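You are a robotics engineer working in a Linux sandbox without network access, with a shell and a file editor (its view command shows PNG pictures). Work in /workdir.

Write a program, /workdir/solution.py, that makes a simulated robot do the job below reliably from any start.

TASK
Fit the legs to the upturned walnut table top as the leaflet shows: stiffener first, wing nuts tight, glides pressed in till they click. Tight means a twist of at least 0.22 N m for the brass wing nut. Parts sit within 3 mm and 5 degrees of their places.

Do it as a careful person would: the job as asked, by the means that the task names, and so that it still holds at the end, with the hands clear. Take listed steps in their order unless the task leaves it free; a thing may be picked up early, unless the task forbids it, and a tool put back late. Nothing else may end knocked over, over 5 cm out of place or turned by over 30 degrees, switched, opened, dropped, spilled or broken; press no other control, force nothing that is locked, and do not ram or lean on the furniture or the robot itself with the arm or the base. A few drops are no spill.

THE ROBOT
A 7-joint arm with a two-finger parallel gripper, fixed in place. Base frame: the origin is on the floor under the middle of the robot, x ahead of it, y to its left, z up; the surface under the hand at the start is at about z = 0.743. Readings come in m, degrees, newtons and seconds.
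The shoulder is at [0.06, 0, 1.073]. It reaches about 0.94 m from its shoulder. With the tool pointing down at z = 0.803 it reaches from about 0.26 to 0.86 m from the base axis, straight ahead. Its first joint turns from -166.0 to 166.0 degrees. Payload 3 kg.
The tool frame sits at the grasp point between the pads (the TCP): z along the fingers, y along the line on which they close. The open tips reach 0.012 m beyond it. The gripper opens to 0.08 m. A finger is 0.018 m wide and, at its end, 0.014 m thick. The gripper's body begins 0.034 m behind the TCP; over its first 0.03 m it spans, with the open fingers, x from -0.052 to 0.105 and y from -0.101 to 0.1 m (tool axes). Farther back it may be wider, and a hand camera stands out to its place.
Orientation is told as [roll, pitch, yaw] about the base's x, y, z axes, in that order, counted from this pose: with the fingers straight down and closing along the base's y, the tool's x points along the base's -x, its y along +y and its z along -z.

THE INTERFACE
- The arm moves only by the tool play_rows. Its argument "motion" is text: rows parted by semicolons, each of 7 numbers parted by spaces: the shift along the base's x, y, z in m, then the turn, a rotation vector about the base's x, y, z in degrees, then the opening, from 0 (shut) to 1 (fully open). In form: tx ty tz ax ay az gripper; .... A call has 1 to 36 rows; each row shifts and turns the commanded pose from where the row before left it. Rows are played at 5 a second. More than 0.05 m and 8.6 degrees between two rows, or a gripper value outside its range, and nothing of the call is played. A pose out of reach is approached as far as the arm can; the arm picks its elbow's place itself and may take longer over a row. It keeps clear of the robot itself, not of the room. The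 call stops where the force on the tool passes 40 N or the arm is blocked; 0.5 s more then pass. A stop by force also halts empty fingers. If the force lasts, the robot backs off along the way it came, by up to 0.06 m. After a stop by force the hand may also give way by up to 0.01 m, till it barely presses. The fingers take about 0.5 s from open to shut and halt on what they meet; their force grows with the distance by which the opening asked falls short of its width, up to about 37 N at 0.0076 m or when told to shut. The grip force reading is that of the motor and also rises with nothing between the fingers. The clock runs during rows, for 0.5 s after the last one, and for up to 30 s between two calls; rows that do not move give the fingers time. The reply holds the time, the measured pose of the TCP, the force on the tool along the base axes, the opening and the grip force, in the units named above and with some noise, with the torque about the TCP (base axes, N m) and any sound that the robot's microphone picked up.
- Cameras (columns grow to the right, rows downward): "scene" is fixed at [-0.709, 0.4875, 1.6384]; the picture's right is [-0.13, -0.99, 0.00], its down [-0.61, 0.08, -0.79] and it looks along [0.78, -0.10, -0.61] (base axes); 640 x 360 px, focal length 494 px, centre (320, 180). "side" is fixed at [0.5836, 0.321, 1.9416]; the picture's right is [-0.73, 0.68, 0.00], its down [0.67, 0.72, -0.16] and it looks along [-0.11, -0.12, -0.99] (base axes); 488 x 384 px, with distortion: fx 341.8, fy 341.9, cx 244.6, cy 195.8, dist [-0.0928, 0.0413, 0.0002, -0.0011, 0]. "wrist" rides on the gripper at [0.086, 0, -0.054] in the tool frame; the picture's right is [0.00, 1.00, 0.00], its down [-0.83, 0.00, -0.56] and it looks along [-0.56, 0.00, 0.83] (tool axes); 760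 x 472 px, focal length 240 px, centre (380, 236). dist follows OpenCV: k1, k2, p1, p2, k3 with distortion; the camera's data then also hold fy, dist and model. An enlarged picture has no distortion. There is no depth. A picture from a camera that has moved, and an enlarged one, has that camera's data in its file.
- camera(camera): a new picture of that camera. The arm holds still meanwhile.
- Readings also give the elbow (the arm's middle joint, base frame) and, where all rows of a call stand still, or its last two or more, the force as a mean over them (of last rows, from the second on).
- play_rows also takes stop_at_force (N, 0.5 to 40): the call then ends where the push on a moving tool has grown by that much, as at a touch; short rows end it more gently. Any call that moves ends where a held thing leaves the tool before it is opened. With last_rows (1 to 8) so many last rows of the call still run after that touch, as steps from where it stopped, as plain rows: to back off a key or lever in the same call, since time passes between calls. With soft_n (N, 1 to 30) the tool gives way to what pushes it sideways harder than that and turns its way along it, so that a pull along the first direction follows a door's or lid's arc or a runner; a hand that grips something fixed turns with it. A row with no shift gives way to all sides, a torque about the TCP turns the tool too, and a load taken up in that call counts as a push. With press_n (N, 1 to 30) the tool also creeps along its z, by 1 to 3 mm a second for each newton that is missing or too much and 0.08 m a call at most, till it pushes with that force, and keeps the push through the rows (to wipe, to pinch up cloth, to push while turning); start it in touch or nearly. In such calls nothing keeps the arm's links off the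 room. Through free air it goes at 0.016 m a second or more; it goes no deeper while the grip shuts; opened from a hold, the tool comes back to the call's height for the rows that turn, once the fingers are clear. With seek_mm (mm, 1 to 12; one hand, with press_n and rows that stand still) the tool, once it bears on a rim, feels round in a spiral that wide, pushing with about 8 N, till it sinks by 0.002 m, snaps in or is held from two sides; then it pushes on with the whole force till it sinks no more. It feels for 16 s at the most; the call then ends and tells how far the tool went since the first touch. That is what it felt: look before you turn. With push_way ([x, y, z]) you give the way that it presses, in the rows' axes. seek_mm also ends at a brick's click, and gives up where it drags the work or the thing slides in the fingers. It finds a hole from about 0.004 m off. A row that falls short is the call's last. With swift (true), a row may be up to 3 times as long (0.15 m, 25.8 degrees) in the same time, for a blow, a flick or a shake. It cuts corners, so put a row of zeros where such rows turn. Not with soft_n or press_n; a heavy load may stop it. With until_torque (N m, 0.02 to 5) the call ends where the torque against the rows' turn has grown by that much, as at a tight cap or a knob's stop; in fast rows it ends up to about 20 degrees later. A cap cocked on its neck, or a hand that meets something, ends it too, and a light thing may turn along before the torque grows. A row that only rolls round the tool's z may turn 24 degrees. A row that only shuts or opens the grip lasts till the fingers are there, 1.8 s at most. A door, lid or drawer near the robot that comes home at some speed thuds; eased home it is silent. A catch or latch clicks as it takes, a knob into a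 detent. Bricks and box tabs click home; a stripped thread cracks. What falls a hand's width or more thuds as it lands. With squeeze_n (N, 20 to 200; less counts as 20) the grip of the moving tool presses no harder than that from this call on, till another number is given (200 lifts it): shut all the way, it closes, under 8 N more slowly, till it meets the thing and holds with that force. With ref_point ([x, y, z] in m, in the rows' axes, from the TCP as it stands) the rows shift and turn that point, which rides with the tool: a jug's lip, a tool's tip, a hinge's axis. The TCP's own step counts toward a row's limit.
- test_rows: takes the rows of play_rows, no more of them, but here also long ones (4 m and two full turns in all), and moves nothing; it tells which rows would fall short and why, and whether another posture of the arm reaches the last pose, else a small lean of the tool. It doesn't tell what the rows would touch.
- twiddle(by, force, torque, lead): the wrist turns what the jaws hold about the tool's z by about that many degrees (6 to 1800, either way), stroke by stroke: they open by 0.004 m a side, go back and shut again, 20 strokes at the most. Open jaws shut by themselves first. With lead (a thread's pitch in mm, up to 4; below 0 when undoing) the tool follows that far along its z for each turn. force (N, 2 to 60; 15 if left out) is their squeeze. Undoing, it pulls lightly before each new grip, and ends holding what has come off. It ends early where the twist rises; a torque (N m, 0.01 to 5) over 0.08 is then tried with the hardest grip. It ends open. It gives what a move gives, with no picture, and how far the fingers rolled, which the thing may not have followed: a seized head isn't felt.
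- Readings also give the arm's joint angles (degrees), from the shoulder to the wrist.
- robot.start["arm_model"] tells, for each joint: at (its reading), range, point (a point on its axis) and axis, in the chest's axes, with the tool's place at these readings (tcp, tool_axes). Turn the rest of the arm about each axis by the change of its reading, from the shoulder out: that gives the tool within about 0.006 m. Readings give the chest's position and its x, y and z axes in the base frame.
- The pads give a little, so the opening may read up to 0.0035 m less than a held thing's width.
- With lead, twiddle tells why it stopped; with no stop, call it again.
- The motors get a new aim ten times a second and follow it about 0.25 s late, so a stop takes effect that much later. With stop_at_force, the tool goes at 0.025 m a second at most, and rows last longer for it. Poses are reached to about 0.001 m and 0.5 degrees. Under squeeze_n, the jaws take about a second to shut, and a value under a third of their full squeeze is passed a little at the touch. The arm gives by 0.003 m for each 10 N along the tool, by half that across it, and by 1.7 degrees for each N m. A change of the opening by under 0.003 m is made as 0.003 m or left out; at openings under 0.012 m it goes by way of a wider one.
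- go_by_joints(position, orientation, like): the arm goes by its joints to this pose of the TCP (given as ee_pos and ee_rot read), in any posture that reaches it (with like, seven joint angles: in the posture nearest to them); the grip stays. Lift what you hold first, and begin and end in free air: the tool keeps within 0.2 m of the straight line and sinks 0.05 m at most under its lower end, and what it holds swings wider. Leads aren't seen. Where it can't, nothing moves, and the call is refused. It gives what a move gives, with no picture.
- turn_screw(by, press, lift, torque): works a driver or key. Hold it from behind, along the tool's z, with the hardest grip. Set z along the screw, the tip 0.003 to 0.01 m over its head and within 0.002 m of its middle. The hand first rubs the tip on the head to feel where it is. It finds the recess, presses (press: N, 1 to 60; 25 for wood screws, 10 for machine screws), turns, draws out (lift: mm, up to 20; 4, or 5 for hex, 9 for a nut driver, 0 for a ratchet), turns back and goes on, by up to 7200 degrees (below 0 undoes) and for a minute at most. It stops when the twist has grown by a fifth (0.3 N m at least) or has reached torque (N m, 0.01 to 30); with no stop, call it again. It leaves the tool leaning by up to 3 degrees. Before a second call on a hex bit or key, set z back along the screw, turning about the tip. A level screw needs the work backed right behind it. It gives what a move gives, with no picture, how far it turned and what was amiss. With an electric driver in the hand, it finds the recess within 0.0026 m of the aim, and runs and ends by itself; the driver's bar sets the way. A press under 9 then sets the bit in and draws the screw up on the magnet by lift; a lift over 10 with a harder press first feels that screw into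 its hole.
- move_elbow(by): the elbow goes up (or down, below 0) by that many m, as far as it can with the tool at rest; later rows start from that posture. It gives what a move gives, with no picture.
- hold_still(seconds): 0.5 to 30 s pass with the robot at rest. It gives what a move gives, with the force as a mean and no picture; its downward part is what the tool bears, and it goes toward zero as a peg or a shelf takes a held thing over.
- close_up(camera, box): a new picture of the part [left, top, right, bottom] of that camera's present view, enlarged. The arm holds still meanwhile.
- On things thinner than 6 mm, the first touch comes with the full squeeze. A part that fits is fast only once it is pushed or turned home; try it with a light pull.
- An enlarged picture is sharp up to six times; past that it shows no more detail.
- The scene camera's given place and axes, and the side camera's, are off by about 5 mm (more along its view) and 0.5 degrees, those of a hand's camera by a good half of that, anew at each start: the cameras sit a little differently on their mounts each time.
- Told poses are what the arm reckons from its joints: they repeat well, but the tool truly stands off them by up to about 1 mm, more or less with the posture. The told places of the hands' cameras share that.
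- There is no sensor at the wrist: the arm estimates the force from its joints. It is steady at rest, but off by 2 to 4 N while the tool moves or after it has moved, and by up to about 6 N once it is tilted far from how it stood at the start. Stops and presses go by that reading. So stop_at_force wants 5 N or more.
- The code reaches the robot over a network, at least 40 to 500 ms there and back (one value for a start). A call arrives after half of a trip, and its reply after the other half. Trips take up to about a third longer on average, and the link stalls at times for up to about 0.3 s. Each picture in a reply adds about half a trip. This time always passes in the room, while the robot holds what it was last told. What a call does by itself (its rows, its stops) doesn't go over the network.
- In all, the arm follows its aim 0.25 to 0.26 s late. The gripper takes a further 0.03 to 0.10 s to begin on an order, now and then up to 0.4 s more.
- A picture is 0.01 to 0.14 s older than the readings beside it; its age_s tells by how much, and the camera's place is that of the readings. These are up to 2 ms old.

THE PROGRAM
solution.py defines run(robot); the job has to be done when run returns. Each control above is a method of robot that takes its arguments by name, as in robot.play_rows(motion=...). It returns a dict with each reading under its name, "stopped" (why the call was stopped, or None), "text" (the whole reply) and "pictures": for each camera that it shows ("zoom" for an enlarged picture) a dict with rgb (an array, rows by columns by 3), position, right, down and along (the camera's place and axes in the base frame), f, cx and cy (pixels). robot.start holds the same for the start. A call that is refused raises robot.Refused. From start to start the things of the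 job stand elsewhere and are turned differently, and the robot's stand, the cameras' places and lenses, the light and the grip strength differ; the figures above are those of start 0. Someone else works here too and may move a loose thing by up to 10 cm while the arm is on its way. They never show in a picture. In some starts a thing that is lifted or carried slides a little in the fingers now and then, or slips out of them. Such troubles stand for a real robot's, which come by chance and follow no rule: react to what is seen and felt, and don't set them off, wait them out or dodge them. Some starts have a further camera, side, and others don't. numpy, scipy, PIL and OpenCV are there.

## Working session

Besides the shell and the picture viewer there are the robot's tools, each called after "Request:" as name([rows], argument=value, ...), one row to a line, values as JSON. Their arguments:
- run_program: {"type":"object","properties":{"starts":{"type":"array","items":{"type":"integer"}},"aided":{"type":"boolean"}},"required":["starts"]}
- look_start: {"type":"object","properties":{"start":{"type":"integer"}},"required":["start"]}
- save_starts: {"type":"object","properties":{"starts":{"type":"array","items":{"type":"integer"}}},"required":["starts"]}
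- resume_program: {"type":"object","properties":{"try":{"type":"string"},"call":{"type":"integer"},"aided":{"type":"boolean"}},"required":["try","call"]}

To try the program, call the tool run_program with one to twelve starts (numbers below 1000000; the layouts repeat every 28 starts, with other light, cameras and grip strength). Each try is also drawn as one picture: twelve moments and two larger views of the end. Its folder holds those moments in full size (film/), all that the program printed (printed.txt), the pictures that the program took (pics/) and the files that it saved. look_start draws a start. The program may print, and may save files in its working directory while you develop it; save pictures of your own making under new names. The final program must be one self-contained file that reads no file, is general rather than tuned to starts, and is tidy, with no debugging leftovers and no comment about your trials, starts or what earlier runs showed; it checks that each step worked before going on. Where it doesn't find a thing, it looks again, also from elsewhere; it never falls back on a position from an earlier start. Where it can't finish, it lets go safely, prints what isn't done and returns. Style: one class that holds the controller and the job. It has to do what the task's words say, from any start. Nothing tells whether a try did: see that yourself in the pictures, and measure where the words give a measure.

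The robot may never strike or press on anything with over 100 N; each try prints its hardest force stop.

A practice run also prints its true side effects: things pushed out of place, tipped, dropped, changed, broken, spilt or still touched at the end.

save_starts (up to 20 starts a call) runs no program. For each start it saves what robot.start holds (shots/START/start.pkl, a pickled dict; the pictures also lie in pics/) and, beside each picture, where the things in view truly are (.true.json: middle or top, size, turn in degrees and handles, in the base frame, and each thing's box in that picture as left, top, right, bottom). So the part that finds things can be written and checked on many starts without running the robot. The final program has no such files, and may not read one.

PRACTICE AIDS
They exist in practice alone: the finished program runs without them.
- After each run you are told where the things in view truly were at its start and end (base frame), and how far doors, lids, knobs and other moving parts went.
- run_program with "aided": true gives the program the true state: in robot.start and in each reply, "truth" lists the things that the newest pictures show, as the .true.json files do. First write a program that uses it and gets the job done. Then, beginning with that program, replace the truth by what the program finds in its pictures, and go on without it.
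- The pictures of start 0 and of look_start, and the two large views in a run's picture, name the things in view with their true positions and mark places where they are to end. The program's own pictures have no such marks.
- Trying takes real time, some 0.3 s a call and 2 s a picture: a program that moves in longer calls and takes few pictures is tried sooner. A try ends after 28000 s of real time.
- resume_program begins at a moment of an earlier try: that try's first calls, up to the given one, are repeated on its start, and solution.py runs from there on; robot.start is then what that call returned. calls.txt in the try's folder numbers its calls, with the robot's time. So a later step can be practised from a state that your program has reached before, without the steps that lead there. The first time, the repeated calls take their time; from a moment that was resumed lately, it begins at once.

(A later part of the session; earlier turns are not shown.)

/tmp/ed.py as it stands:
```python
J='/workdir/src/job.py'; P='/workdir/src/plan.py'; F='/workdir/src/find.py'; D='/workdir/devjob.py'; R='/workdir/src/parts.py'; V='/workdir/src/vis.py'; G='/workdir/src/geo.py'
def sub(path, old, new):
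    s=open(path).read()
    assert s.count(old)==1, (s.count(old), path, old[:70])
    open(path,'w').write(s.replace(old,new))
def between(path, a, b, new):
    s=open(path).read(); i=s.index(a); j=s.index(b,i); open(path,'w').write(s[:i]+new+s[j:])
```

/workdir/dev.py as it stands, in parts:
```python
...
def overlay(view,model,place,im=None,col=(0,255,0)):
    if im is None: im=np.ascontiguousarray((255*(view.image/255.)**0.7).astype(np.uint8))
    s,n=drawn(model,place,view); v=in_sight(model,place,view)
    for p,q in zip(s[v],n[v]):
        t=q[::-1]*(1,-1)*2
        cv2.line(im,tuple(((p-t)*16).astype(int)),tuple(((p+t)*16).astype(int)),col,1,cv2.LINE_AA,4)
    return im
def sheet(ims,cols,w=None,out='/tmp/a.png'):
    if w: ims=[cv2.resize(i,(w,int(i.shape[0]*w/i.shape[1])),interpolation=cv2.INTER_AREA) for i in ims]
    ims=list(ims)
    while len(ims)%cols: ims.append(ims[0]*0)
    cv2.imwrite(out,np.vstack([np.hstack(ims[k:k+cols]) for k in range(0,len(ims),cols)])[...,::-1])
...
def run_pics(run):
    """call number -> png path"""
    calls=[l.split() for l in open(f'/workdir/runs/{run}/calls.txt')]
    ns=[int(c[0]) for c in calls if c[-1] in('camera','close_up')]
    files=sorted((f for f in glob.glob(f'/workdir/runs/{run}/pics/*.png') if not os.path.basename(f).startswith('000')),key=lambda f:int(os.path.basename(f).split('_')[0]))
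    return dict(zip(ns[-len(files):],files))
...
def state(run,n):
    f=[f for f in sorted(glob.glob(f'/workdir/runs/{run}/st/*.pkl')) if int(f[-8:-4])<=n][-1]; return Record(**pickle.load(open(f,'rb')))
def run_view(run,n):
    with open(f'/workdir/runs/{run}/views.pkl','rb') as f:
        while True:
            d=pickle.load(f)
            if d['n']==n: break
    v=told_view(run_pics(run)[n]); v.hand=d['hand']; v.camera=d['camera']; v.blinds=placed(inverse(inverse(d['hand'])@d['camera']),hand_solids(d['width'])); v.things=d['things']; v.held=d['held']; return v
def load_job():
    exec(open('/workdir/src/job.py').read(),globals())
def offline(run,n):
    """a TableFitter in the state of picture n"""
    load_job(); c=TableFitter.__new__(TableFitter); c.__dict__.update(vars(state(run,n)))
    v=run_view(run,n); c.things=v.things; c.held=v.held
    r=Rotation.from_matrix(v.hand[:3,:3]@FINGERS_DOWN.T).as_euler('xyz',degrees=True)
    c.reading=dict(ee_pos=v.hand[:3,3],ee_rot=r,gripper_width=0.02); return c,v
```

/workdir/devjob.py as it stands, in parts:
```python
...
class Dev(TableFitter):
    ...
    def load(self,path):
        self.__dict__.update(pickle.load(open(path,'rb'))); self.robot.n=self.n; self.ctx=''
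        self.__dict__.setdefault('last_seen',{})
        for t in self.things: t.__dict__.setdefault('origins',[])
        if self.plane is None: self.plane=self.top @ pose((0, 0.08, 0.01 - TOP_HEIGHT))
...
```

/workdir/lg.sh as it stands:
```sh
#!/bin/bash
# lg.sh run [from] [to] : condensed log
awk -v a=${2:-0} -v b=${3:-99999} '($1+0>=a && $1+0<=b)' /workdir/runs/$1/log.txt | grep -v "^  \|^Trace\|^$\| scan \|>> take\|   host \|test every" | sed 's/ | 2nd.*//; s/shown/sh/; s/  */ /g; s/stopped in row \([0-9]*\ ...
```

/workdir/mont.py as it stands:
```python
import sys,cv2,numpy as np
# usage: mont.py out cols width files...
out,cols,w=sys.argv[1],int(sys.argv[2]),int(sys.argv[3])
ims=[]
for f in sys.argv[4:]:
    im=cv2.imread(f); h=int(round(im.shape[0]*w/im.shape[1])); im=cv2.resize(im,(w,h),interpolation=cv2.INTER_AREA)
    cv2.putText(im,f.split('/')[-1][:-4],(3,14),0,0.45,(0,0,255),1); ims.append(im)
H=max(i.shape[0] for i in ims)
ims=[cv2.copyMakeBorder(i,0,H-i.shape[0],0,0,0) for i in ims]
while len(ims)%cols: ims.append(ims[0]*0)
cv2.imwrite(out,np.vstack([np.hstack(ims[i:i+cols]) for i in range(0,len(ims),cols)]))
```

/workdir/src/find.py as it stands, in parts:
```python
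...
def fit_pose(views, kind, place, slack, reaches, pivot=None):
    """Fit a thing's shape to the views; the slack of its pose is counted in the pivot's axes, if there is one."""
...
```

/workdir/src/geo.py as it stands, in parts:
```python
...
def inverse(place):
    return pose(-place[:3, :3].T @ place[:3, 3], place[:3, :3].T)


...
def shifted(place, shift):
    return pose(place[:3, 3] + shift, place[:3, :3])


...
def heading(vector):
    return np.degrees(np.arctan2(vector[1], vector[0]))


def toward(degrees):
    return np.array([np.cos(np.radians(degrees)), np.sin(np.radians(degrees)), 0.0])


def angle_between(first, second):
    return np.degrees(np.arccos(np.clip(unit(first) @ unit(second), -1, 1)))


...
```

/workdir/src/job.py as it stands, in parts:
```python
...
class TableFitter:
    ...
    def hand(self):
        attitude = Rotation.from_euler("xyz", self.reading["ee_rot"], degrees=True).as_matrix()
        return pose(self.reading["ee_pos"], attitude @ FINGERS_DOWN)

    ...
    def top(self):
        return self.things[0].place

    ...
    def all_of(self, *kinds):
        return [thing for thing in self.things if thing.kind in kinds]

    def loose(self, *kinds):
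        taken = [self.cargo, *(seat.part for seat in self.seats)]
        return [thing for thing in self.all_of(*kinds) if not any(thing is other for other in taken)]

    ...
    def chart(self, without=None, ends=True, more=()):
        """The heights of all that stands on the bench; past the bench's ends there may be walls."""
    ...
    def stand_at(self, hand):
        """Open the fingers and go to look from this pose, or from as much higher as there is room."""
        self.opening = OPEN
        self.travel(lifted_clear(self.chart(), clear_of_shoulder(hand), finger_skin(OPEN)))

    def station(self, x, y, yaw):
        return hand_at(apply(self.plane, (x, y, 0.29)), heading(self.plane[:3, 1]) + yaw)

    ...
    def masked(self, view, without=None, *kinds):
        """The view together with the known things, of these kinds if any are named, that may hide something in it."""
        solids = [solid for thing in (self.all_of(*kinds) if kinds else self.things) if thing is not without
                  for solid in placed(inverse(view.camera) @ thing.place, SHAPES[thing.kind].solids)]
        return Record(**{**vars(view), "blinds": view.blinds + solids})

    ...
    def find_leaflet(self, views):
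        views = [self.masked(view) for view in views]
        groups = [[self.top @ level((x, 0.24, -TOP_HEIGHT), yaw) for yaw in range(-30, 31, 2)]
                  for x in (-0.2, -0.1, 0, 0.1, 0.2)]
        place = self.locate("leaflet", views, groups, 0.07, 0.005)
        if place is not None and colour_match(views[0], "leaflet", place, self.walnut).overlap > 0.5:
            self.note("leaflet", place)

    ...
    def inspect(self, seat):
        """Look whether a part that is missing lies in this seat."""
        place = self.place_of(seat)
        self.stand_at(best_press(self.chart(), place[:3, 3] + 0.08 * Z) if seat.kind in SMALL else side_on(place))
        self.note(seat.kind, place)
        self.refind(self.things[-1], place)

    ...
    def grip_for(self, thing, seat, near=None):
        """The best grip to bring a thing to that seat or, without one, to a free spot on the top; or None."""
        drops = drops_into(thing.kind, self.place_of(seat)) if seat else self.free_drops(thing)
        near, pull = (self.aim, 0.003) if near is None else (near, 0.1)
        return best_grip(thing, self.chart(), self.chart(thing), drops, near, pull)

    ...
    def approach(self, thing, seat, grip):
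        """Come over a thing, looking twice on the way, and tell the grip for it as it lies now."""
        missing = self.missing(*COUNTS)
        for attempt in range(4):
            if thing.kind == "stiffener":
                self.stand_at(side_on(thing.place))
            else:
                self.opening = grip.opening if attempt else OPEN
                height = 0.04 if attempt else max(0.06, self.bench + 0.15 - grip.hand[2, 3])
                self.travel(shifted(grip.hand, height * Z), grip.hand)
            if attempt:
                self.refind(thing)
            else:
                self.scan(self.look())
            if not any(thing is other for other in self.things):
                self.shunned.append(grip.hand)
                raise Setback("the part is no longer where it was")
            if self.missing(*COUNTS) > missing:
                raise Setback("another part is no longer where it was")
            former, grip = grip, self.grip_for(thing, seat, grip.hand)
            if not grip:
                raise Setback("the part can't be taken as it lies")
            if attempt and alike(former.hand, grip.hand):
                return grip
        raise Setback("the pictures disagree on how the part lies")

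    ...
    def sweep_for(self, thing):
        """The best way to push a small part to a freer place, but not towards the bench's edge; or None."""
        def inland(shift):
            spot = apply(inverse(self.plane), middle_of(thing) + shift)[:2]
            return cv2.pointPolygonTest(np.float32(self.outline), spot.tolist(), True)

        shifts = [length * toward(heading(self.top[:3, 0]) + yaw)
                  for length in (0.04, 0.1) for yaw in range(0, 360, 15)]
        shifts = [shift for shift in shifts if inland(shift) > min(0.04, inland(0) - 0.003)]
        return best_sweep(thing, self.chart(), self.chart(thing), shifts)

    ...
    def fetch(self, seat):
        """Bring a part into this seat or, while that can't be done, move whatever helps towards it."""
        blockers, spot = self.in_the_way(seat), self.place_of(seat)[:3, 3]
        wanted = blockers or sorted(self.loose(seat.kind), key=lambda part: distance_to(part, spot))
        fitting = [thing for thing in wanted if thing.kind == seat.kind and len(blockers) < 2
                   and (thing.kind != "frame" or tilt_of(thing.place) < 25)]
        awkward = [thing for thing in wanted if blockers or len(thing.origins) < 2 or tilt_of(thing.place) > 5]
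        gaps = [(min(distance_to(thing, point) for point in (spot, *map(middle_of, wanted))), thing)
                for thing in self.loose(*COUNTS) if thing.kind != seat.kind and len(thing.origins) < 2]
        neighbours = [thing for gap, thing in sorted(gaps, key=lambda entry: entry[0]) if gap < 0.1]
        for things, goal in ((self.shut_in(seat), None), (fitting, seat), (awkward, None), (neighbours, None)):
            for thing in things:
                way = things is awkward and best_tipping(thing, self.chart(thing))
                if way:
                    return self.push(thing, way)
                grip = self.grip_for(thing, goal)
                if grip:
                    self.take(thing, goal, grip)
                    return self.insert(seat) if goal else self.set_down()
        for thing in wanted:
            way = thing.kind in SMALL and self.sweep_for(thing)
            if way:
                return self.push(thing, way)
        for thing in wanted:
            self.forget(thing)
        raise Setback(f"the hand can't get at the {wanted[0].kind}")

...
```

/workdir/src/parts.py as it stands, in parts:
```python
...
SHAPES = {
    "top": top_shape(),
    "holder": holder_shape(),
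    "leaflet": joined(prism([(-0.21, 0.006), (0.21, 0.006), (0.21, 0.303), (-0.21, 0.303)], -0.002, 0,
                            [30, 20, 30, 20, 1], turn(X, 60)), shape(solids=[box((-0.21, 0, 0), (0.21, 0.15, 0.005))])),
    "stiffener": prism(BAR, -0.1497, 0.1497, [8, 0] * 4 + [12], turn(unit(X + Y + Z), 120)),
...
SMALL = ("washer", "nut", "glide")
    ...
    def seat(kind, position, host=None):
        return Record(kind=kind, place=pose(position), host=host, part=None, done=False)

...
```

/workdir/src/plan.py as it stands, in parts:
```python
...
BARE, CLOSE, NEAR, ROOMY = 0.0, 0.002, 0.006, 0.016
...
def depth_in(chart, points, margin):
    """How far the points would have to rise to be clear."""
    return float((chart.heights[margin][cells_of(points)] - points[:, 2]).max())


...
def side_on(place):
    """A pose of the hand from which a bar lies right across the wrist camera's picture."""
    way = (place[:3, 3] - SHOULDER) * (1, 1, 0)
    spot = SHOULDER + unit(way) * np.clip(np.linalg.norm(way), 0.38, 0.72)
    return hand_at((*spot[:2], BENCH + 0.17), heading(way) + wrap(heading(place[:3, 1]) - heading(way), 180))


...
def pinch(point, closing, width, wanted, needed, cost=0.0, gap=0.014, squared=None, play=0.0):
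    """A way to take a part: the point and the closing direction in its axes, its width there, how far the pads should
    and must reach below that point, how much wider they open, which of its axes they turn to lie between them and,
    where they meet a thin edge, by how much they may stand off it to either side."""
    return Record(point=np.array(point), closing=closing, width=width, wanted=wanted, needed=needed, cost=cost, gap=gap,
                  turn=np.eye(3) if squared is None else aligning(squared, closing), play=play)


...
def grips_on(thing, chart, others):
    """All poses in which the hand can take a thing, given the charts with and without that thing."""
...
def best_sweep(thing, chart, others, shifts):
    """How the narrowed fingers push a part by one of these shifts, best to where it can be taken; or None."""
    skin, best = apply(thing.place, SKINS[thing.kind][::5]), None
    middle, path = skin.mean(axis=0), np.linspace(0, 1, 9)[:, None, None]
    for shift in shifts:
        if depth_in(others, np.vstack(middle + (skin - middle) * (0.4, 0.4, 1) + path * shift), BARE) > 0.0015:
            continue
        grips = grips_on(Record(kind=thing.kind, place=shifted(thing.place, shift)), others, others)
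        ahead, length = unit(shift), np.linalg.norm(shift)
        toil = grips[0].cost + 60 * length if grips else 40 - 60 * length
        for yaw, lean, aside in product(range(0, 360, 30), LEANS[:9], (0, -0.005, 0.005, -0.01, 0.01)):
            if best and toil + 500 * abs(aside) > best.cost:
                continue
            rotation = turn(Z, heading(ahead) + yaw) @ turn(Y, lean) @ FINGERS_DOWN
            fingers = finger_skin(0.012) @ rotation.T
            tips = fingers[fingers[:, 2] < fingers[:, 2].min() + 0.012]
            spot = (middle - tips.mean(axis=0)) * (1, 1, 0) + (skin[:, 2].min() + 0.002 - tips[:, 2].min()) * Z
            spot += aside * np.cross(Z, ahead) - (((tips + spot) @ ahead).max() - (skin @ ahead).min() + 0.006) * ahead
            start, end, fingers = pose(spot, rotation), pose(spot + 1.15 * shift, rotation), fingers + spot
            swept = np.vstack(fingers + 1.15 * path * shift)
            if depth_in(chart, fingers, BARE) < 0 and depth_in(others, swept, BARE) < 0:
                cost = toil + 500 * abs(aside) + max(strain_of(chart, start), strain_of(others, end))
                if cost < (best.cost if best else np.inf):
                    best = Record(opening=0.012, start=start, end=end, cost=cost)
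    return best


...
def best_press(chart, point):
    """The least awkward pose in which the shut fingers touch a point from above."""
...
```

```bash
cd /workdir; grep "MOVE\|PUSH" runs/054_start16/log.txt | cut -c1-130; python - <<'EOF'
import pickle,glob,numpy as np
s=pickle.load(open(sorted(glob.glob('/workdir/runs/054_start16/st/*.pkl'))[0],'rb'))
for t in s['things']:
    if np.hypot(t.place[0,3]-0.06,t.place[1,3])>0.9: print(t.kind,t.place.round(3))
EOF
ls runs/058_start59/dbg | awk -F_ '$1>=490 && $1<=520'; ls runs/058_start61/dbg | awk -F_ '$1>=578 && $1<=606'; ls runs/058_start57/dbg | awk -F_ '$1>=618 && $1<=636'
```

```text
51 MOVE stiffener [344.5  30.8 -31.2] yaw 98 tilt 0.0 seat lean 0 cost 0.7 w 0.014 [0.   0.   0.01]
82 MOVE frame [-257.8  -31.4  -30.8] yaw 177 tilt 0.0 seat lean 10 cost 2.8 w 0.022 [ 0.   -0.12  0.1 ]
111 MOVE frame [270.4  10.  -31.1] yaw 1 tilt 0.0 seat lean 10 cost 2.6 w 0.022 [0.   0.12 0.1 ]
134 MOVE frame [270.4  10.  -31.1] yaw 1 tilt 0.0 seat lean 10 cost 2.8 w 0.022 [0.   0.12 0.1 ]
163 MOVE washer [-339.2  -20.5   -4.8] yaw 45 tilt 0.2 seat lean 10 cost 3.6 w 0.024 [0. 0. 0.]
187 MOVE washer [-340.2   39.8   -4.9] yaw 45 tilt 0.2 seat lean 10 cost 3.5 w 0.024 [0. 0. 0.]
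211 MOVE washer [-338.2  -80.6   -4.6] yaw 45 tilt 0.2 seat lean 10 cost 3.7 w 0.024 [0. 0. 0.]
236 MOVE washer [-341.    99.8   -4.9] yaw 45 tilt 0.2 seat lean 10 cost 3.6 w 0.024 [0. 0. 0.]
265 MOVE nut [ 345.8 -146.6  -31.4] yaw 63 tilt 0.6 seat lean 10 cost 1.2 w 0.016 [0.   0.   0.01]
310 MOVE nut [399.9  95.  -31.3] yaw 101 tilt 0.5 seat lean 0 cost 1.1 w 0.016 [0.   0.   0.01]
356 MOVE nut [ 401.3 -161.9  -31.2] yaw 38 tilt 0.4 seat lean 10 cost 1.2 w 0.016 [0.   0.   0.01]
406 MOVE nut [446.8 -39.8 -31.3] yaw -145 tilt 0.3 seat lean 0 cost 1.7 w 0.016 [0.   0.   0.01]
449 MOVE glide [-311.4  198.7  -30.5] yaw 45 tilt 0.2 seat lean 10 cost 1.3 w 0.026 [0.   0.   0.02]
480 MOVE glide [-351.8 -165.1  -30.8] yaw 45 tilt 0.2 seat lean 0 cost 0.0 w 0.026 [0.   0.   0.02]
511 MOVE glide [-486.    85.1  -30.2] yaw 45 tilt 0.1 seat lean 20 cost 2.1 w 0.026 [0.   0.   0.02]
544 MOVE glide [-485.4   -8.5  -30.4] yaw 45 tilt 0.1 seat lean 0 cost 0.1 w 0.026 [0.   0.   0.02]
glide [[ 0.341  0.002  0.94   0.77 ]
 [ 0.94  -0.001 -0.341  0.583]
 [-0.     1.    -0.002  0.752]
 [ 0.     0.     0.     1.   ]]
0494_check_cargo_glide_ok.jpg
0498_refind_glide_ok.jpg
0504_check_top_top_ok.jpg
0510_refind_glide_no.jpg
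0514_scan_glide_no.jpg
0515_scan_glide_no.jpg
0516_scan_glide_no.jpg
0519_check_top_top_ok.jpg
0578_check_cargo_glide_ok.jpg
0582_refind_glide_ok.jpg
0591_check_top_top_ok.jpg
0597_refind_glide_no.jpg
0601_scan_glide_no.jpg
0602_scan_glide_no.jpg
0605_check_top_top_ok.jpg
0619_check_cargo_glide_ok.jpg
0623_refind_glide_no.jpg
0627_scan_glide_no.jpg
0630_check_top_top_ok.jpg
0633_refind_glide_ok.jpg
```

```bash
cd /workdir; W=150 ./lg.sh 058_start59 490 530; W=150 ./lg.sh 058_start61 575 612;  python mont.py /tmp/a.png 3 500 runs/058_start59/dbg/0498* runs/058_start59/dbg/0510* runs/058_start61/dbg/0582* runs/058_start61/dbg/0597* runs/058_start57/dbg/0623* runs/058_start57/dbg/0633*
```

```text
494 cc glide OK slip [ 0.06 -0.01 0.03 0.01 0.19 0.01] sup 0.87 sh 0.49 ovl 0.45
494 misfit 0.4 up 2.3
498 rf glide OK [-145.3 -127. 117.1] yaw 15 tilt 0.0 sup 0.58 sh 0.46 ovl 0.75
498 misfit 0.3 up 6.3
498 SETBACK in insert the part isn't in its seat
498 >> recover t=1300
504 check_top top OK [-0.1 -0.6 -0. ] yaw -0 tilt 0.0 sup 0.97 sh 0.95 ovl 0.70
504 >> survey t=1308
504 MOVE glide [-145.3 -127. 117.1] yaw 15 tilt 0.0 seat lean 0 cost 0.8 w 0.026 [0. 0. 0.02]
510 rf glide NO [-145.7 -130.6 117. ] yaw 15 tilt 0.2 sup 0.41 sh 0.43 ovl 0.78
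510 forget glide [-145.3 -127. 117.1] yaw 15 tilt 0.0
510 SETBACK in take the part is no longer where it was
510 >> recover t=1317
519 check_top top OK [-0.2 -0.6 -0. ] yaw -0 tilt 0.0 sup 0.94 sh 0.95 ovl 0.70
522 rf glide OK [-144.6 -127.1 112.2] yaw 0 tilt 0.5 sup 0.85 sh 0.31 ovl 0.94
522 >> survey t=1347
522 >> press glide t=1347
526 STOP pos [210.9 317.3 914.5] F [-1. 0.3 -0.2] Tz 0.08 w 0.0 stopped in row 14: the force on the tool changed by as much as was asked; the commande
529 rf glide OK [-145.1 -126.9 110.6] yaw 45 tilt 0.3 sup 0.82 sh 0.29 ovl 0.96
529 misfit 0.3 up -0.2
529 MOVE glide [-331.6 270. -30.8] yaw 45 tilt 0.1 seat lean 10 cost 1.1 w 0.026 [0. 0. 0.02]
578 cc glide OK slip [-0.19 0. -0.07 0. -0.49 -0.05] sup 0.97 sh 0.49 ovl 0.86
578 misfit 0.3 up 1.4
582 rf glide OK [ 145. -127.2 120.4] yaw 0 tilt 0.5 sup 0.60 sh 1.00 ovl 0.92
582 misfit 0.6 up 9.8
582 SETBACK in insert the part isn't in its seat
582 >> recover t=1355
588 unwind [ 75.4 37.3 -59.7 106.2 1.1 102.3 -38.3] [ 45.2 2.1 -9. 115.7 0.5 62.3 -0.5]
591 check_top top OK [ 0.4 -0.1 0. ] yaw -0 tilt 0.0 sup 0.98 sh 0.95 ovl 0.70
591 >> survey t=1364
591 MOVE glide [ 145. -127.2 120.4] yaw 0 tilt 0.5 seat lean 0 cost 0.0 w 0.026 [0. 0. 0.02]
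597 rf glide NO [ 145.1 -132.9 120.4] yaw 0 tilt 0.3 sup 0.36 sh 1.00 ovl 0.86
597 forget glide [ 145. -127.2 120.4] yaw 0 tilt 0.5
597 SETBACK in take the part is no longer where it was
597 >> recover t=1370
605 check_top top OK [0.4 0.2 0. ] yaw -0 tilt 0.0 sup 0.98 sh 0.95 ovl 0.70
608 rf glide OK [ 145.9 -127.2 112.7] yaw 0 tilt 0.4 sup 0.81 sh 0.34 ovl 0.96
608 >> survey t=1391
608 >> press glide t=1391
612 STOP pos [487.8 111.6 914.8] F [-4.6 -4.1 8.5] Tz 0.2 w 0.0 stopped in row 15: the force on the tool changed by as much as was asked; the commande
```

View /tmp/a.png

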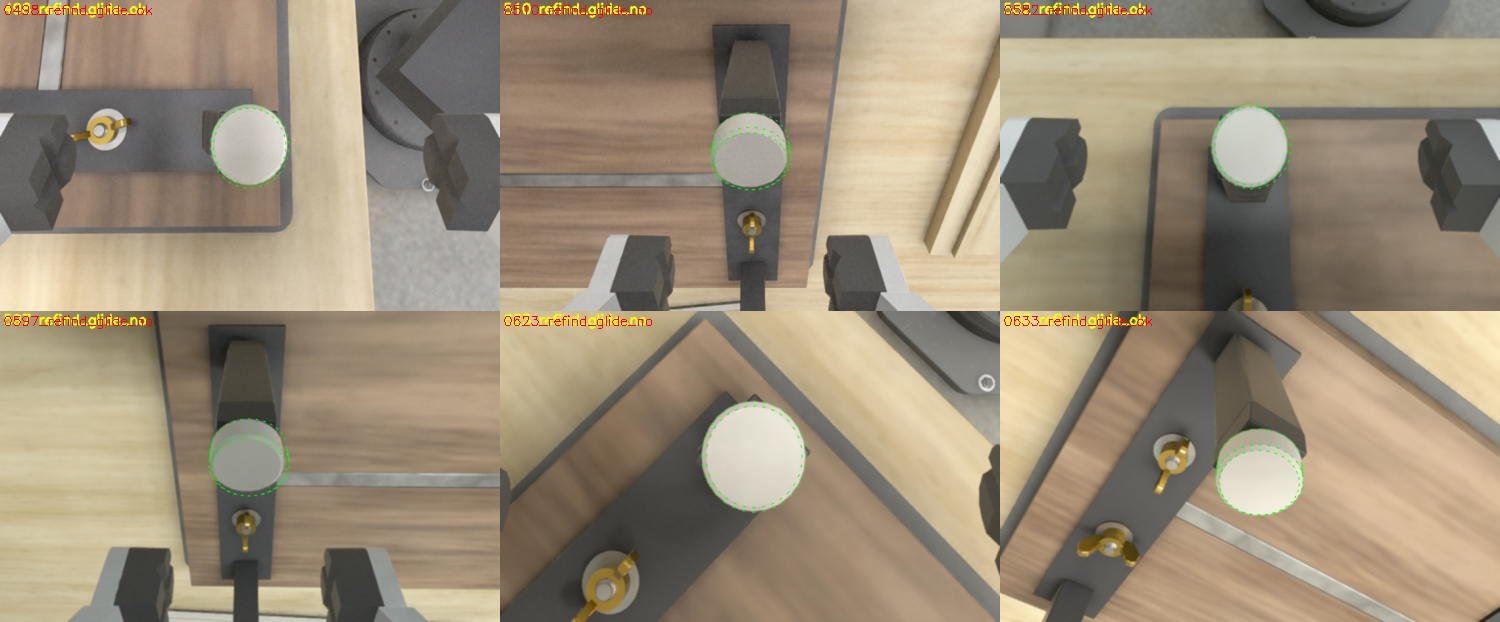

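```bash
cd /workdir; cat > /tmp/e3.py <<'EOF'
exec(open('/tmp/ed.py').read())
sub(J,'''    def station(self, x, y, yaw):''','''    def stand_over(self, kind, place):
        """Go to where a part at this pose is seen best."""
        self.stand_at(best_press(self.chart(), place[:3, 3] + 0.08 * Z) if kind in SMALL else side_on(place))

    def station(self, x, y, yaw):''')
sub(J,'''        self.stand_at(best_press(self.chart(), place[:3, 3] + 0.08 * Z) if seat.kind in SMALL else side_on(place))
        self.note''','''        self.stand_over(seat.kind, place)
        self.note''')
sub(J,'''        if thing.kind == "stiffener":
            self.stand_at(side_on(thing.place))
        return thing''','''        if thing.kind in ("stiffener", "glide"):
            self.stand_over(thing.kind, thing.place)
        return thing''')
sub(J,'''            if thing.kind == "stiffener":
                self.stand_at(side_on(thing.place))
''','''            if thing.kind == "stiffener":
                self.stand_over(thing.kind, thing.place)
''')
sub(J,'''        """The best way to push a small part to a freer place, but not towards the bench's edge; or None."""''',
'''        """The best way to push a part to a freer place, but not towards the bench's edge; or None."""''')
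sub(J,'''        shifts = [length * toward(heading(self.top[:3, 0]) + yaw)
                  for length in (0.04, 0.1) for yaw in range(0, 360, 15)]
''','''        if thing.kind in SMALL:
            ways = product((0.04, 0.1), heading(self.top[:3, 0]) + np.arange(0, 360, 15))
        else:
            ways = product((0.05, 0.1, 0.15, 0.2), heading(thing.place[:3, 0]) + np.array([0, 180]))
        shifts = [length * toward(yaw) for length, yaw in ways]
''')
sub(J,'''way = thing.kind in SMALL and self.sweep_for(thing)''','''way = thing.kind != "frame" and self.sweep_for(thing)''')
sub(P,'''    for shift in shifts:
        if depth_in(others, np.vstack(middle + (skin - middle) * (0.4, 0.4, 1) + path * shift), BARE) > 0.0015:
''','''    core = skin - np.clip(0.6 * (skin - middle), -0.012, 0.012) * (1, 1, 0)
    for shift in shifts:
        if depth_in(others, np.vstack(core + path * shift), BARE) > 0.0015:
''')
EOF
python /tmp/e3.py; cat > /tmp/t8.py <<'EOF'
exec(open('/workdir/dev.py').read())
c,v=offline('058_start56',123) if 0 else (None,None)
load_job()
def at(run,n):
    c=TableFitter.__new__(TableFitter); c.__dict__.update(vars(state(run,n))); return c
c=at('058_start56',116); t=c.all_of('stiffener')[0]
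for k in c.things: 
    if k.kind in('leaflet','frame','stiffener'): p=inverse(c.top)@k.place; print(k.kind,(p[:3,3]*1e3).round(),round(heading(p[:3,0])))
for i in range(3):
    t0=time.time(); w=c.sweep_for(t); print(w and (c.top[:3,:3].T@(w.end-w.start)[:3,3]*1e3,(inverse(c.top)@w.start)[:3,3]*1e3,w.cost),time.time()-t0)
    if not w: break
    t.place=shifted(t.place,(w.end-w.start)[:3,3]/1.15); g=c.grip_for(t,c.seats[0]) or c.grip_for(t,None); print('grip',g and (g.cost,g.pinch.point))
    if g: break
c=at('058_start64',439); t=c.loose('nut')[0]; print(t.place[:3,3],heading(t.place[:3,0]))
for L in (0.713,0.716,0.719,0.722,0.725,0.73):
    LONGEST=L; G=grips_on(t,c.chart(),c.chart(t)); print(L,len(G),[(round(g.cost,1),g.pinch.width,round(angle_between(g.hand[:3,2],-Z))) for g in G[:3]])
EOF
python /tmp/t8.py
```

```text
leaflet [110. 186. -31.] -2
frame [-275.  -32.  -31.] 0
frame [281.  19. -31.] 177
stiffener [ -8. 187. -31.] 3
None 0.04994702339172363
[0.907 0.283 0.739] 122.16720348056374
0.713 0 []
0.716 0 []
0.719 1 [(np.float64(12.4), 0.039, 45)]
0.722 2 [(np.float64(10.8), 0.039, 41), (np.float64(12.4), 0.039, 45)]
0.725 2 [(np.float64(10.8), 0.039, 41), (np.float64(12.4), 0.039, 45)]
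0.73 3 [(np.float64(10.8), 0.039, 41), (np.float64(11.9), 0.039, 34), (np.float64(12.4), 0.039, 45)]
```

```bash
cd /workdir; ls runs/058_start56/dbg | awk -F_ '$1>=97 && $1<=125'; cat > /tmp/t9.py <<'EOF'
exec(open('/workdir/dev.py').read())
P_=run_pics('058_start56'); print([n for n in P_ if 96<n<125])
ims=[]
for n in (110,116):
    v=run_view('058_start56',n); im=None
    for t in v.things:
        if t.kind in('leaflet','stiffener'): im=overlay(v,SHAPES[t.kind],inverse(v.camera)@t.place,im)
    ims.append(im)
sheet(ims,2,760)
EOF
python /tmp/t9.py; grep -h "find_leaflet" runs/05[48]*/log.txt | grep OK | cut -c1-100
```

```text
0100_scan_stiffener_ok.jpg
0103_check_top_top_ok.jpg
0110_refind_stiffener_ok.jpg
0116_check_top_top_ok.jpg
0120_scan_stiffener_ok.jpg
0123_check_top_top_ok.jpg
[99, 100, 103, 109, 110, 113, 116, 119, 120, 123]
27    find_leaflet leaflet OK [-27.1 264.6 -30.9] yaw -2 tilt 0.0 sup 0.99 shown 0.51 ovl 0.81 | 2nd
27    find_leaflet leaflet OK [-13.2 218.6 -30.6] yaw 2 tilt 0.0 sup 1.00 shown 0.53 ovl 0.82 | 2nd 
27    find_leaflet leaflet OK [ 17.  227.6 -30.8] yaw 9 tilt 0.0 sup 1.00 shown 0.52 ovl 0.83 | 2nd 
27    find_leaflet leaflet OK [ 31.3 246.7 -30.7] yaw -7 tilt 0.0 sup 0.99 shown 0.51 ovl 0.82 | 2nd
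27    find_leaflet leaflet OK [  3.2 251.3 -30.7] yaw 16 tilt 0.0 sup 0.99 shown 0.53 ovl 0.81 | 2nd
27    find_leaflet leaflet OK [ 16.5 210.1 -30.4] yaw -6 tilt 0.0 sup 0.92 shown 0.77 ovl 0.75 | 2nd
27    find_leaflet leaflet OK [-119.1  205.3  -30.7] yaw -6 tilt 0.0 sup 0.99 shown 0.49 ovl 0.83 | 
27    find_leaflet leaflet OK [-82.  255.8 -30.9] yaw -6 tilt 0.0 sup 0.99 shown 0.48 ovl 0.84 | 2nd
27    find_leaflet leaflet OK [110.1 185.5 -31.1] yaw -2 tilt 0.0 sup 0.75 shown 0.52 ovl 0.85 | 2nd
27    find_leaflet leaflet OK [-50.7 253.7 -30.5] yaw 0 tilt 0.0 sup 0.97 shown 0.58 ovl 0.82 | 2nd 
27    find_leaflet leaflet OK [-52.8 231.8 -30.8] yaw -15 tilt 0.0 sup 0.97 shown 0.56 ovl 0.83 | 2n
27    find_leaflet leaflet OK [ 54.6 240.  -30.8] yaw 9 tilt 0.0 sup 1.00 shown 0.55 ovl 0.81 | 2nd 
27    find_leaflet leaflet OK [  2.5 234.2 -30.8] yaw -17 tilt 0.0 sup 0.99 shown 0.43 ovl 0.84 | 2n
27    find_leaflet leaflet OK [ 67.7 241.8 -30.6] yaw -4 tilt 0.0 sup 1.00 shown 0.52 ovl 0.82 | 2nd
27    find_leaflet leaflet OK [-20.  246.4 -30.1] yaw 9 tilt 0.0 sup 1.00 shown 0.55 ovl 0.81 | 2nd 
27    find_leaflet leaflet OK [ 68.7 219.1 -30.7] yaw -3 tilt 0.0 sup 1.00 shown 0.55 ovl 0.81 | 2nd
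27    find_leaflet leaflet OK [-49.8 242.7 -30.8] yaw -7 tilt 0.0 sup 1.00 shown 0.54 ovl 0.81 | 2nd
28    find_leaflet leaflet OK [-47.  254.9 -30.4] yaw -9 tilt 0.0 sup 0.98 shown 0.64 ovl 0.81 | 2nd
28    find_leaflet leaflet OK [  2.8 232.7 -31.2] yaw 2 tilt 0.0 sup 1.00 shown 0.51 ovl 0.82 | 2nd 
28    find_leaflet leaflet OK [ 42.6 227.4 -30.4] yaw -13 tilt 0.0 sup 0.92 shown 0.58 ovl 0.76 | 2n
```

View /tmp/a.png

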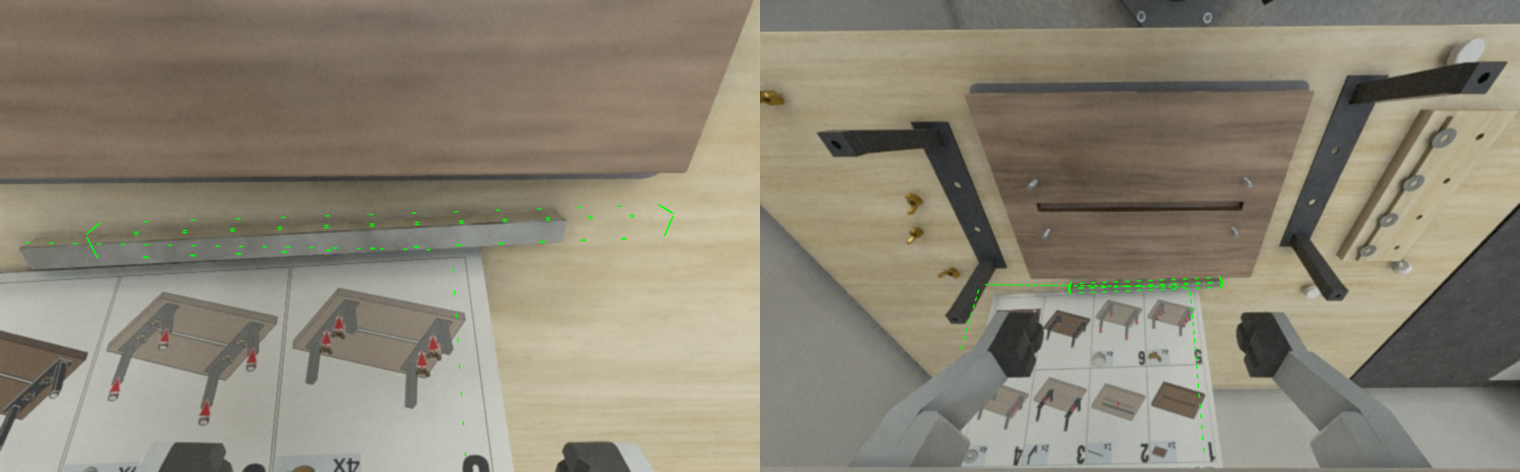

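```bash
cd /workdir; cat > /tmp/t9.py <<'EOF'
exec(open('/workdir/dev.py').read())
P_=run_pics('058_start56'); print(list(P_)[:24])
ims=[]
for n in (80,116):
    c,v=offline('058_start56',n); im=None
    for t in v.things:
        if t.kind in('leaflet',): im=overlay(v,SHAPES[t.kind],inverse(v.camera)@t.place,im)
    c.things=[t for t in c.things if t.kind!='leaflet']; c.find_leaflet([v])
    for t in c.all_of('leaflet'):
        p=inverse(c.top)@t.place; print(n,(p[:3,3]*1e3).round(1),round(heading(p[:3,0]),1),fit_pose([c.masked(v,t)],'leaflet',t.place,(1e-4,)*3+(0.01,)*3,(2,)).support); im=overlay(v,SHAPES[t.kind],inverse(v.camera)@t.place,im,(255,0,0))
    ims.append(im)
sheet(ims,2,760)
EOF
python /tmp/t9.py
```

```text
[4, 10, 13, 14, 17, 20, 23, 24, 27, 30, 31, 32, 33, 34, 35, 36, 37, 38, 39, 40, 41, 42, 43, 44]
80 [115.7 179.  -30.9] 0.6 0.9919036030769348
116 [ 94.6 200.3 -31. ] 3.1 1.0
```

View /tmp/a.png

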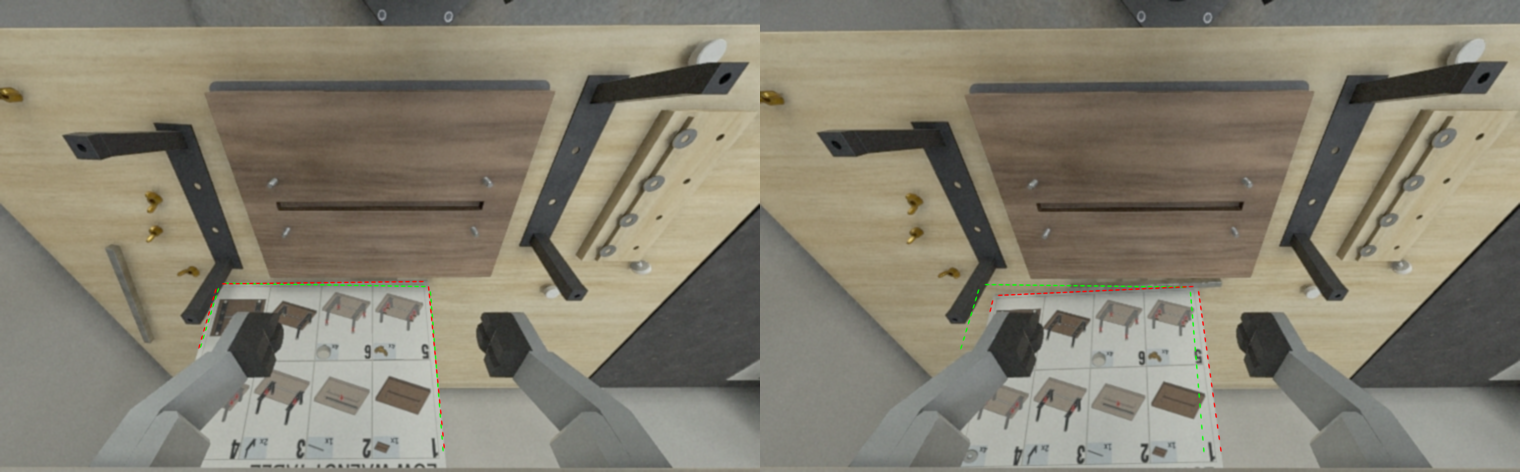

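```bash
cd /workdir; sed -n 90,98p runs/058_start56/calls.txt; cat > solution.py <<'EOF'
import numpy as np
def run(robot):
    def tell(tag):
        r=robot.camera(camera='wrist')
        t=[x for x in r['truth'] if 'stiff' in str(x.get('name',x))]
        print(tag,r.get('ee_pos'),r.get('torque'),[{k:v for k,v in x.items() if k in('middle','size','turn')} for x in t])
    tell('a')
    robot.play_rows(motion='; '.join(['0 0 0.01 0 0 0 0']*8)); tell('b')
    robot.hold_still(seconds=5); tell('c')
    robot.close_up(camera='scene',box=[330,60,490,150])
    robot.play_rows(motion='; '.join(['0 0 0.035 0 0 0 0']*3+['-0.02 0 0 0 0 8 0']*5)); tell('d')
    robot.close_up(camera='scene',box=[330,40,490,130])
EOF
```

```text
90 170.0 s play_rows
91 171.8 s play_rows
92 173.2 s play_rows
93 174.5 s play_rows
94 176.2 s play_rows
95 176.5 s test_rows
96 182.7 s play_rows
97 184.0 s play_rows
98 185.5 s play_rows
```

Request:
resume_program(try="058_start56", call=94, aided=true)

```text
start 56: the program ran to its end; ended at 189 s after 9 calls; force stops 0; side effects: tb bar is still touched; picture: runs/059_start56/film.png
truly, at the start (base frame, m): steel stiffener middle [0.922, 0.018, 0.747], turned -153.0 degrees; steel leg frame middle [0.222, 0.44, 0.8], turned -45.0 degrees; steel leg frame middle [0.651, 0.084, 0.8], turned -48.0 degrees; wide washer middle [0.1, 0.477, 0.767], turned -46.0 degrees; wide washer middle [0.143, 0.519, 0.767], turned -46.0 degrees; wide washer middle [0.186, 0.561, 0.767], turned -46.0 degrees; wide washer middle [0.228, 0.603, 0.767], turned -46.0 degrees; brass wing nut middle [0.688, 0.02, 0.75], turned 21.0 degrees; white glide middle [0.339, 0.652, 0.75], turned -149.0 degrees; brass wing nut middle [0.799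, 0.119, 0.75], turned -50.0 degrees; white glide middle [0.056, 0.399, 0.75], turned 61.0 degrees; brass wing nut middle [0.661, -0.154, 0.75], turned 149.0 degrees; white glide middle [-0.012, 0.537, 0.75], turned 122.0 degrees; brass wing nut middle [0.75, 0.04, 0.75], turned -175.0 degrees; white glide middle [0.194, 0.702, 0.753], turned -1.0 degrees; walnut table top middle [0.438, 0.269, 0.766], turned -45.0 degrees
truly, at the end (base frame, m): steel stiffener middle [0.834, 0.078, 0.911], turned -112.0 degrees; steel leg frame middle [0.222, 0.44, 0.8], turned -45.0 degrees; steel leg frame middle [0.651, 0.084, 0.8], turned -48.0 degrees; wide washer middle [0.1, 0.477, 0.767], turned -46.0 degrees; wide washer middle [0.143, 0.519, 0.767], turned -46.0 degrees; wide washer middle [0.186, 0.561, 0.767], turned -46.0 degrees; wide washer middle [0.228, 0.603, 0.767], turned -46.0 degrees; brass wing nut middle [0.688, 0.02, 0.75], turned 21.0 degrees; white glide middle [0.339, 0.652, 0.75], turned -149.0 degrees; brass wing nut middle [0.799, 0.119, 0.75], turned -50.0 degrees; white glide middle [0.056, 0.399, 0.75], turned 61.0 degrees; brass wing nut middle [0.661, -0.154, 0.75], turned 149.0 degrees; white glide middle [-0.012, 0.537, 0.75], turned 122.0 degrees; brass wing nut middle [0.75, 0.04, 0.75], turned -175.0 degrees; white glide middle [0.194, 0.702, 0.753], turned -1.0 degrees; leaflet middle [0.716, 0.384, 0.873], turned -44.0 degrees
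a None None [{'size': [0.3, 0.014, 0.014]}]
b None None [{'size': [0.3, 0.014, 0.014]}]
c None None [{'size': [0.3, 0.014, 0.014]}]
d None None [{'size': [0.3, 0.014, 0.014]}]
```

```bash
cd /workdir; ls runs/059_start56/pics; python mont.py /tmp/a.png 3 500 $(ls runs/059_start56/pics/*.png | tail -6); grep -h -A12 "MOVE stiffener" runs/0[45]*/log.txt | grep "MOVE stiff\|check_cargo stiff\|LOST" | grep -A1 "MOVE.*\[-\?0.0[1-9]" | grep -v "^--" | sed 's/  */ /g' | cut -c1-125 | tail -40
```

```text
119_wrist.json
119_wrist.png
121_wrist.json
121_wrist.png
123_wrist.json
123_wrist.png
124_zoom.json
124_zoom.png
127_wrist.json
127_wrist.png
128_zoom.json
128_zoom.png
54 MOVE stiffener [323.7 178.4 -31.1] yaw 1 tilt 0.1 seat lean 0 cost 3.4 w 0.014 [0.04 0. 0.01]
79 MOVE stiffener [293.7 134. -31. ] yaw 1 tilt 0.0 seat lean 20 cost 8.1 w 0.014 [0.08 0. 0.01]
98 check_cargo stiffener OK slip [-4.73 0.06 10.17 0.21 -7.6 0.21] sup 0.93 shown 0.23 ovl 0.75 | 2nd stiffener 0.88 0.74 til
88 MOVE stiffener [439.3 160.1 -30.9] yaw 86 tilt 0.0 seat lean 20 cost 5.3 w 0.014 [-0.04 0. 0.01]
115 MOVE stiffener [172.2 72.6 0.2] yaw 146 tilt 0.1 seat lean 0 cost 2.1 w 0.014 [0.02 0. 0.01]
133 check_cargo stiffener OK slip [-0. -0.03 -0. -0. 0. 0.03] sup 0.96 shown 0.54 ovl 0.96
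52 MOVE stiffener [331.8 -19.4 -30.6] yaw 89 tilt 0.1 seat lean 0 cost 5.1 w 0.014 [-0.04 0. 0.01]
77 MOVE stiffener [164.3 -1.1 0.3] yaw 133 tilt 0.1 seat lean 0 cost 1.1 w 0.014 [0. 0. 0.01]
64 MOVE stiffener [346.4 45.3 -30.8] yaw 91 tilt 0.0 seat lean 0 cost 3.3 w 0.014 [-0.04 0. 0.01]
87 MOVE stiffener [413.1 -25. -30.9] yaw 91 tilt 0.1 seat lean 0 cost 0.9 w 0.014 [0. 0. 0.01]
114 MOVE stiffener [345.2 1. -30.9] yaw 101 tilt 0.0 seat lean 0 cost 2.1 w 0.014 [-0.02 0. 0.01]
132 check_cargo stiffener OK slip [ 0. -0.01 -0. 0. 0. 0.01] sup 0.93 shown 0.45 ovl 0.95
82 MOVE stiffener [315.3 229.1 20.9] yaw 83 tilt 21.5 STAGE lean 20 cost 10.8 w 0.014 [-0.01 0. 0.01]
101 MOVE stiffener [327.2 216.3 24.1] yaw 86 tilt 34.9 STAGE lean 20 cost 10.5 w 0.014 [0. 0. 0.01]
151 MOVE stiffener [-273.7 21.8 -31.1] yaw 89 tilt 0.0 seat lean 10 cost 3.8 w 0.014 [0.02 0. 0.01]
173 MOVE stiffener [-273.8 22. -31.1] yaw 89 tilt 0.0 seat lean 20 cost 4.3 w 0.014 [-0.02 0. 0.01]
186 MOVE stiffener [-278.5 9.1 -31.1] yaw 89 tilt 0.0 seat lean 0 cost 4.1 w 0.014 [-0.04 0. 0.01]
208 MOVE stiffener [-274.2 22.3 -31.1] yaw 89 tilt 0.0 seat lean 20 cost 4.6 w 0.014 [0. 0. 0.01]
46 MOVE stiffener [361.6 68.1 -30.9] yaw 96 tilt 0.1 seat lean 0 cost 1.9 w 0.014 [-0.02 0. 0.01]
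100 MOVE stiffener [241.1 78.6 -31. ] yaw 118 tilt 0.1 seat lean 0 cost 3.2 w 0.014 [-0.04 0. 0.01]
111 MOVE stiffener [226.9 61.6 -0.1] yaw 42 tilt 12.7 STAGE lean 10 cost 8.2 w 0.014 [0.01 0. 0.01]
122 MOVE stiffener [199.8 37.3 0.6] yaw 43 tilt 0.1 seat lean 0 cost 0.9 w 0.014 [0. 0. 0.01]
153 MOVE stiffener [ 3. -2.9 0.2] yaw 1 tilt 0.0 seat lean 0 cost 2.2 w 0.014 [-0.02 0. 0.01]
173 MOVE stiffener [ 2.9 -3.7 0.2] yaw 1 tilt 0.1 seat lean 0 cost 2.2 w 0.014 [0.02 0. 0.01]
197 MOVE stiffener [ 2.3 -3.7 0.2] yaw 1 tilt 0.1 seat lean 20 cost 3.2 w 0.014 [0. 0. 0.01]
61 MOVE stiffener [519.4 164.6 -31.4] yaw 72 tilt 0.1 seat lean 20 cost 5.4 w 0.014 [-0.04 0. 0.01]
80 MOVE stiffener [520.6 234.6 -31.4] yaw 72 tilt 0.1 STAGE lean 27 cost 27.7 w 0.014 [-0.06 0. 0.01]
96 LOST pos [475.7 382.1 840.4] F [-2.1 -1.3 -0.9] Tz 0.0 w 0.0 stopped in row 27: the held thing left the tool; the commande
106 MOVE stiffener [-65.4 177. -20.8] yaw -0 tilt 5.4 seat lean 10 cost 13.1 w 0.014 [-0.06 0. 0.01]
59 MOVE stiffener [333.4 24.8 -30.6] yaw 91 tilt 0.1 seat lean 0 cost 0.7 w 0.014 [0. 0. 0.01]
46 MOVE stiffener [357.6 75.5 -30.9] yaw 99 tilt 0.0 seat lean 10 cost 4.3 w 0.014 [-0.04 0. 0.01]
64 MOVE stiffener [356.3 16.8 -31. ] yaw 99 tilt 0.1 seat lean 0 cost 1.0 w 0.014 [0. 0. 0.01]
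46 MOVE stiffener [361.9 68. -31.1] yaw 96 tilt 0.1 seat lean 0 cost 1.9 w 0.014 [-0.02 0. 0.01]
65 check_cargo stiffener OK slip [-0. -0.09 0. 0. -0. -0.07] sup 0.98 shown 0.62 ovl 0.97
51 MOVE stiffener [323.3 178.5 -30.8] yaw 1 tilt 0.0 seat lean 0 cost 3.4 w 0.014 [0.04 0. 0.01]
71 check_cargo stiffener OK slip [-0. 0.17 0. -0. -0. -0.29] sup 0.92 shown 0.28 ovl 0.94
59 MOVE stiffener [339. -30.9 -31. ] yaw 89 tilt 0.0 seat lean 10 cost 3.0 w 0.014 [0.02 0. 0.01]
78 check_cargo stiffener OK slip [ 0. -0.16 0. -0. -0. -0.12] sup 0.81 shown 0.44 ovl 0.94 | 2nd stiffener 0.59 0.88 tilt 6
50 MOVE stiffener [332. -18.7 -30.6] yaw 89 tilt 0.1 seat lean 0 cost 5.1 w 0.014 [-0.04 0. 0.01]
68 check_cargo stiffener OK slip [ 2.52 0.15 5.35 0.06 6.68 -0.19] sup 0.84 shown 0.80 ovl 0.89 | 2nd stiffener 0.72 0.86 til
```

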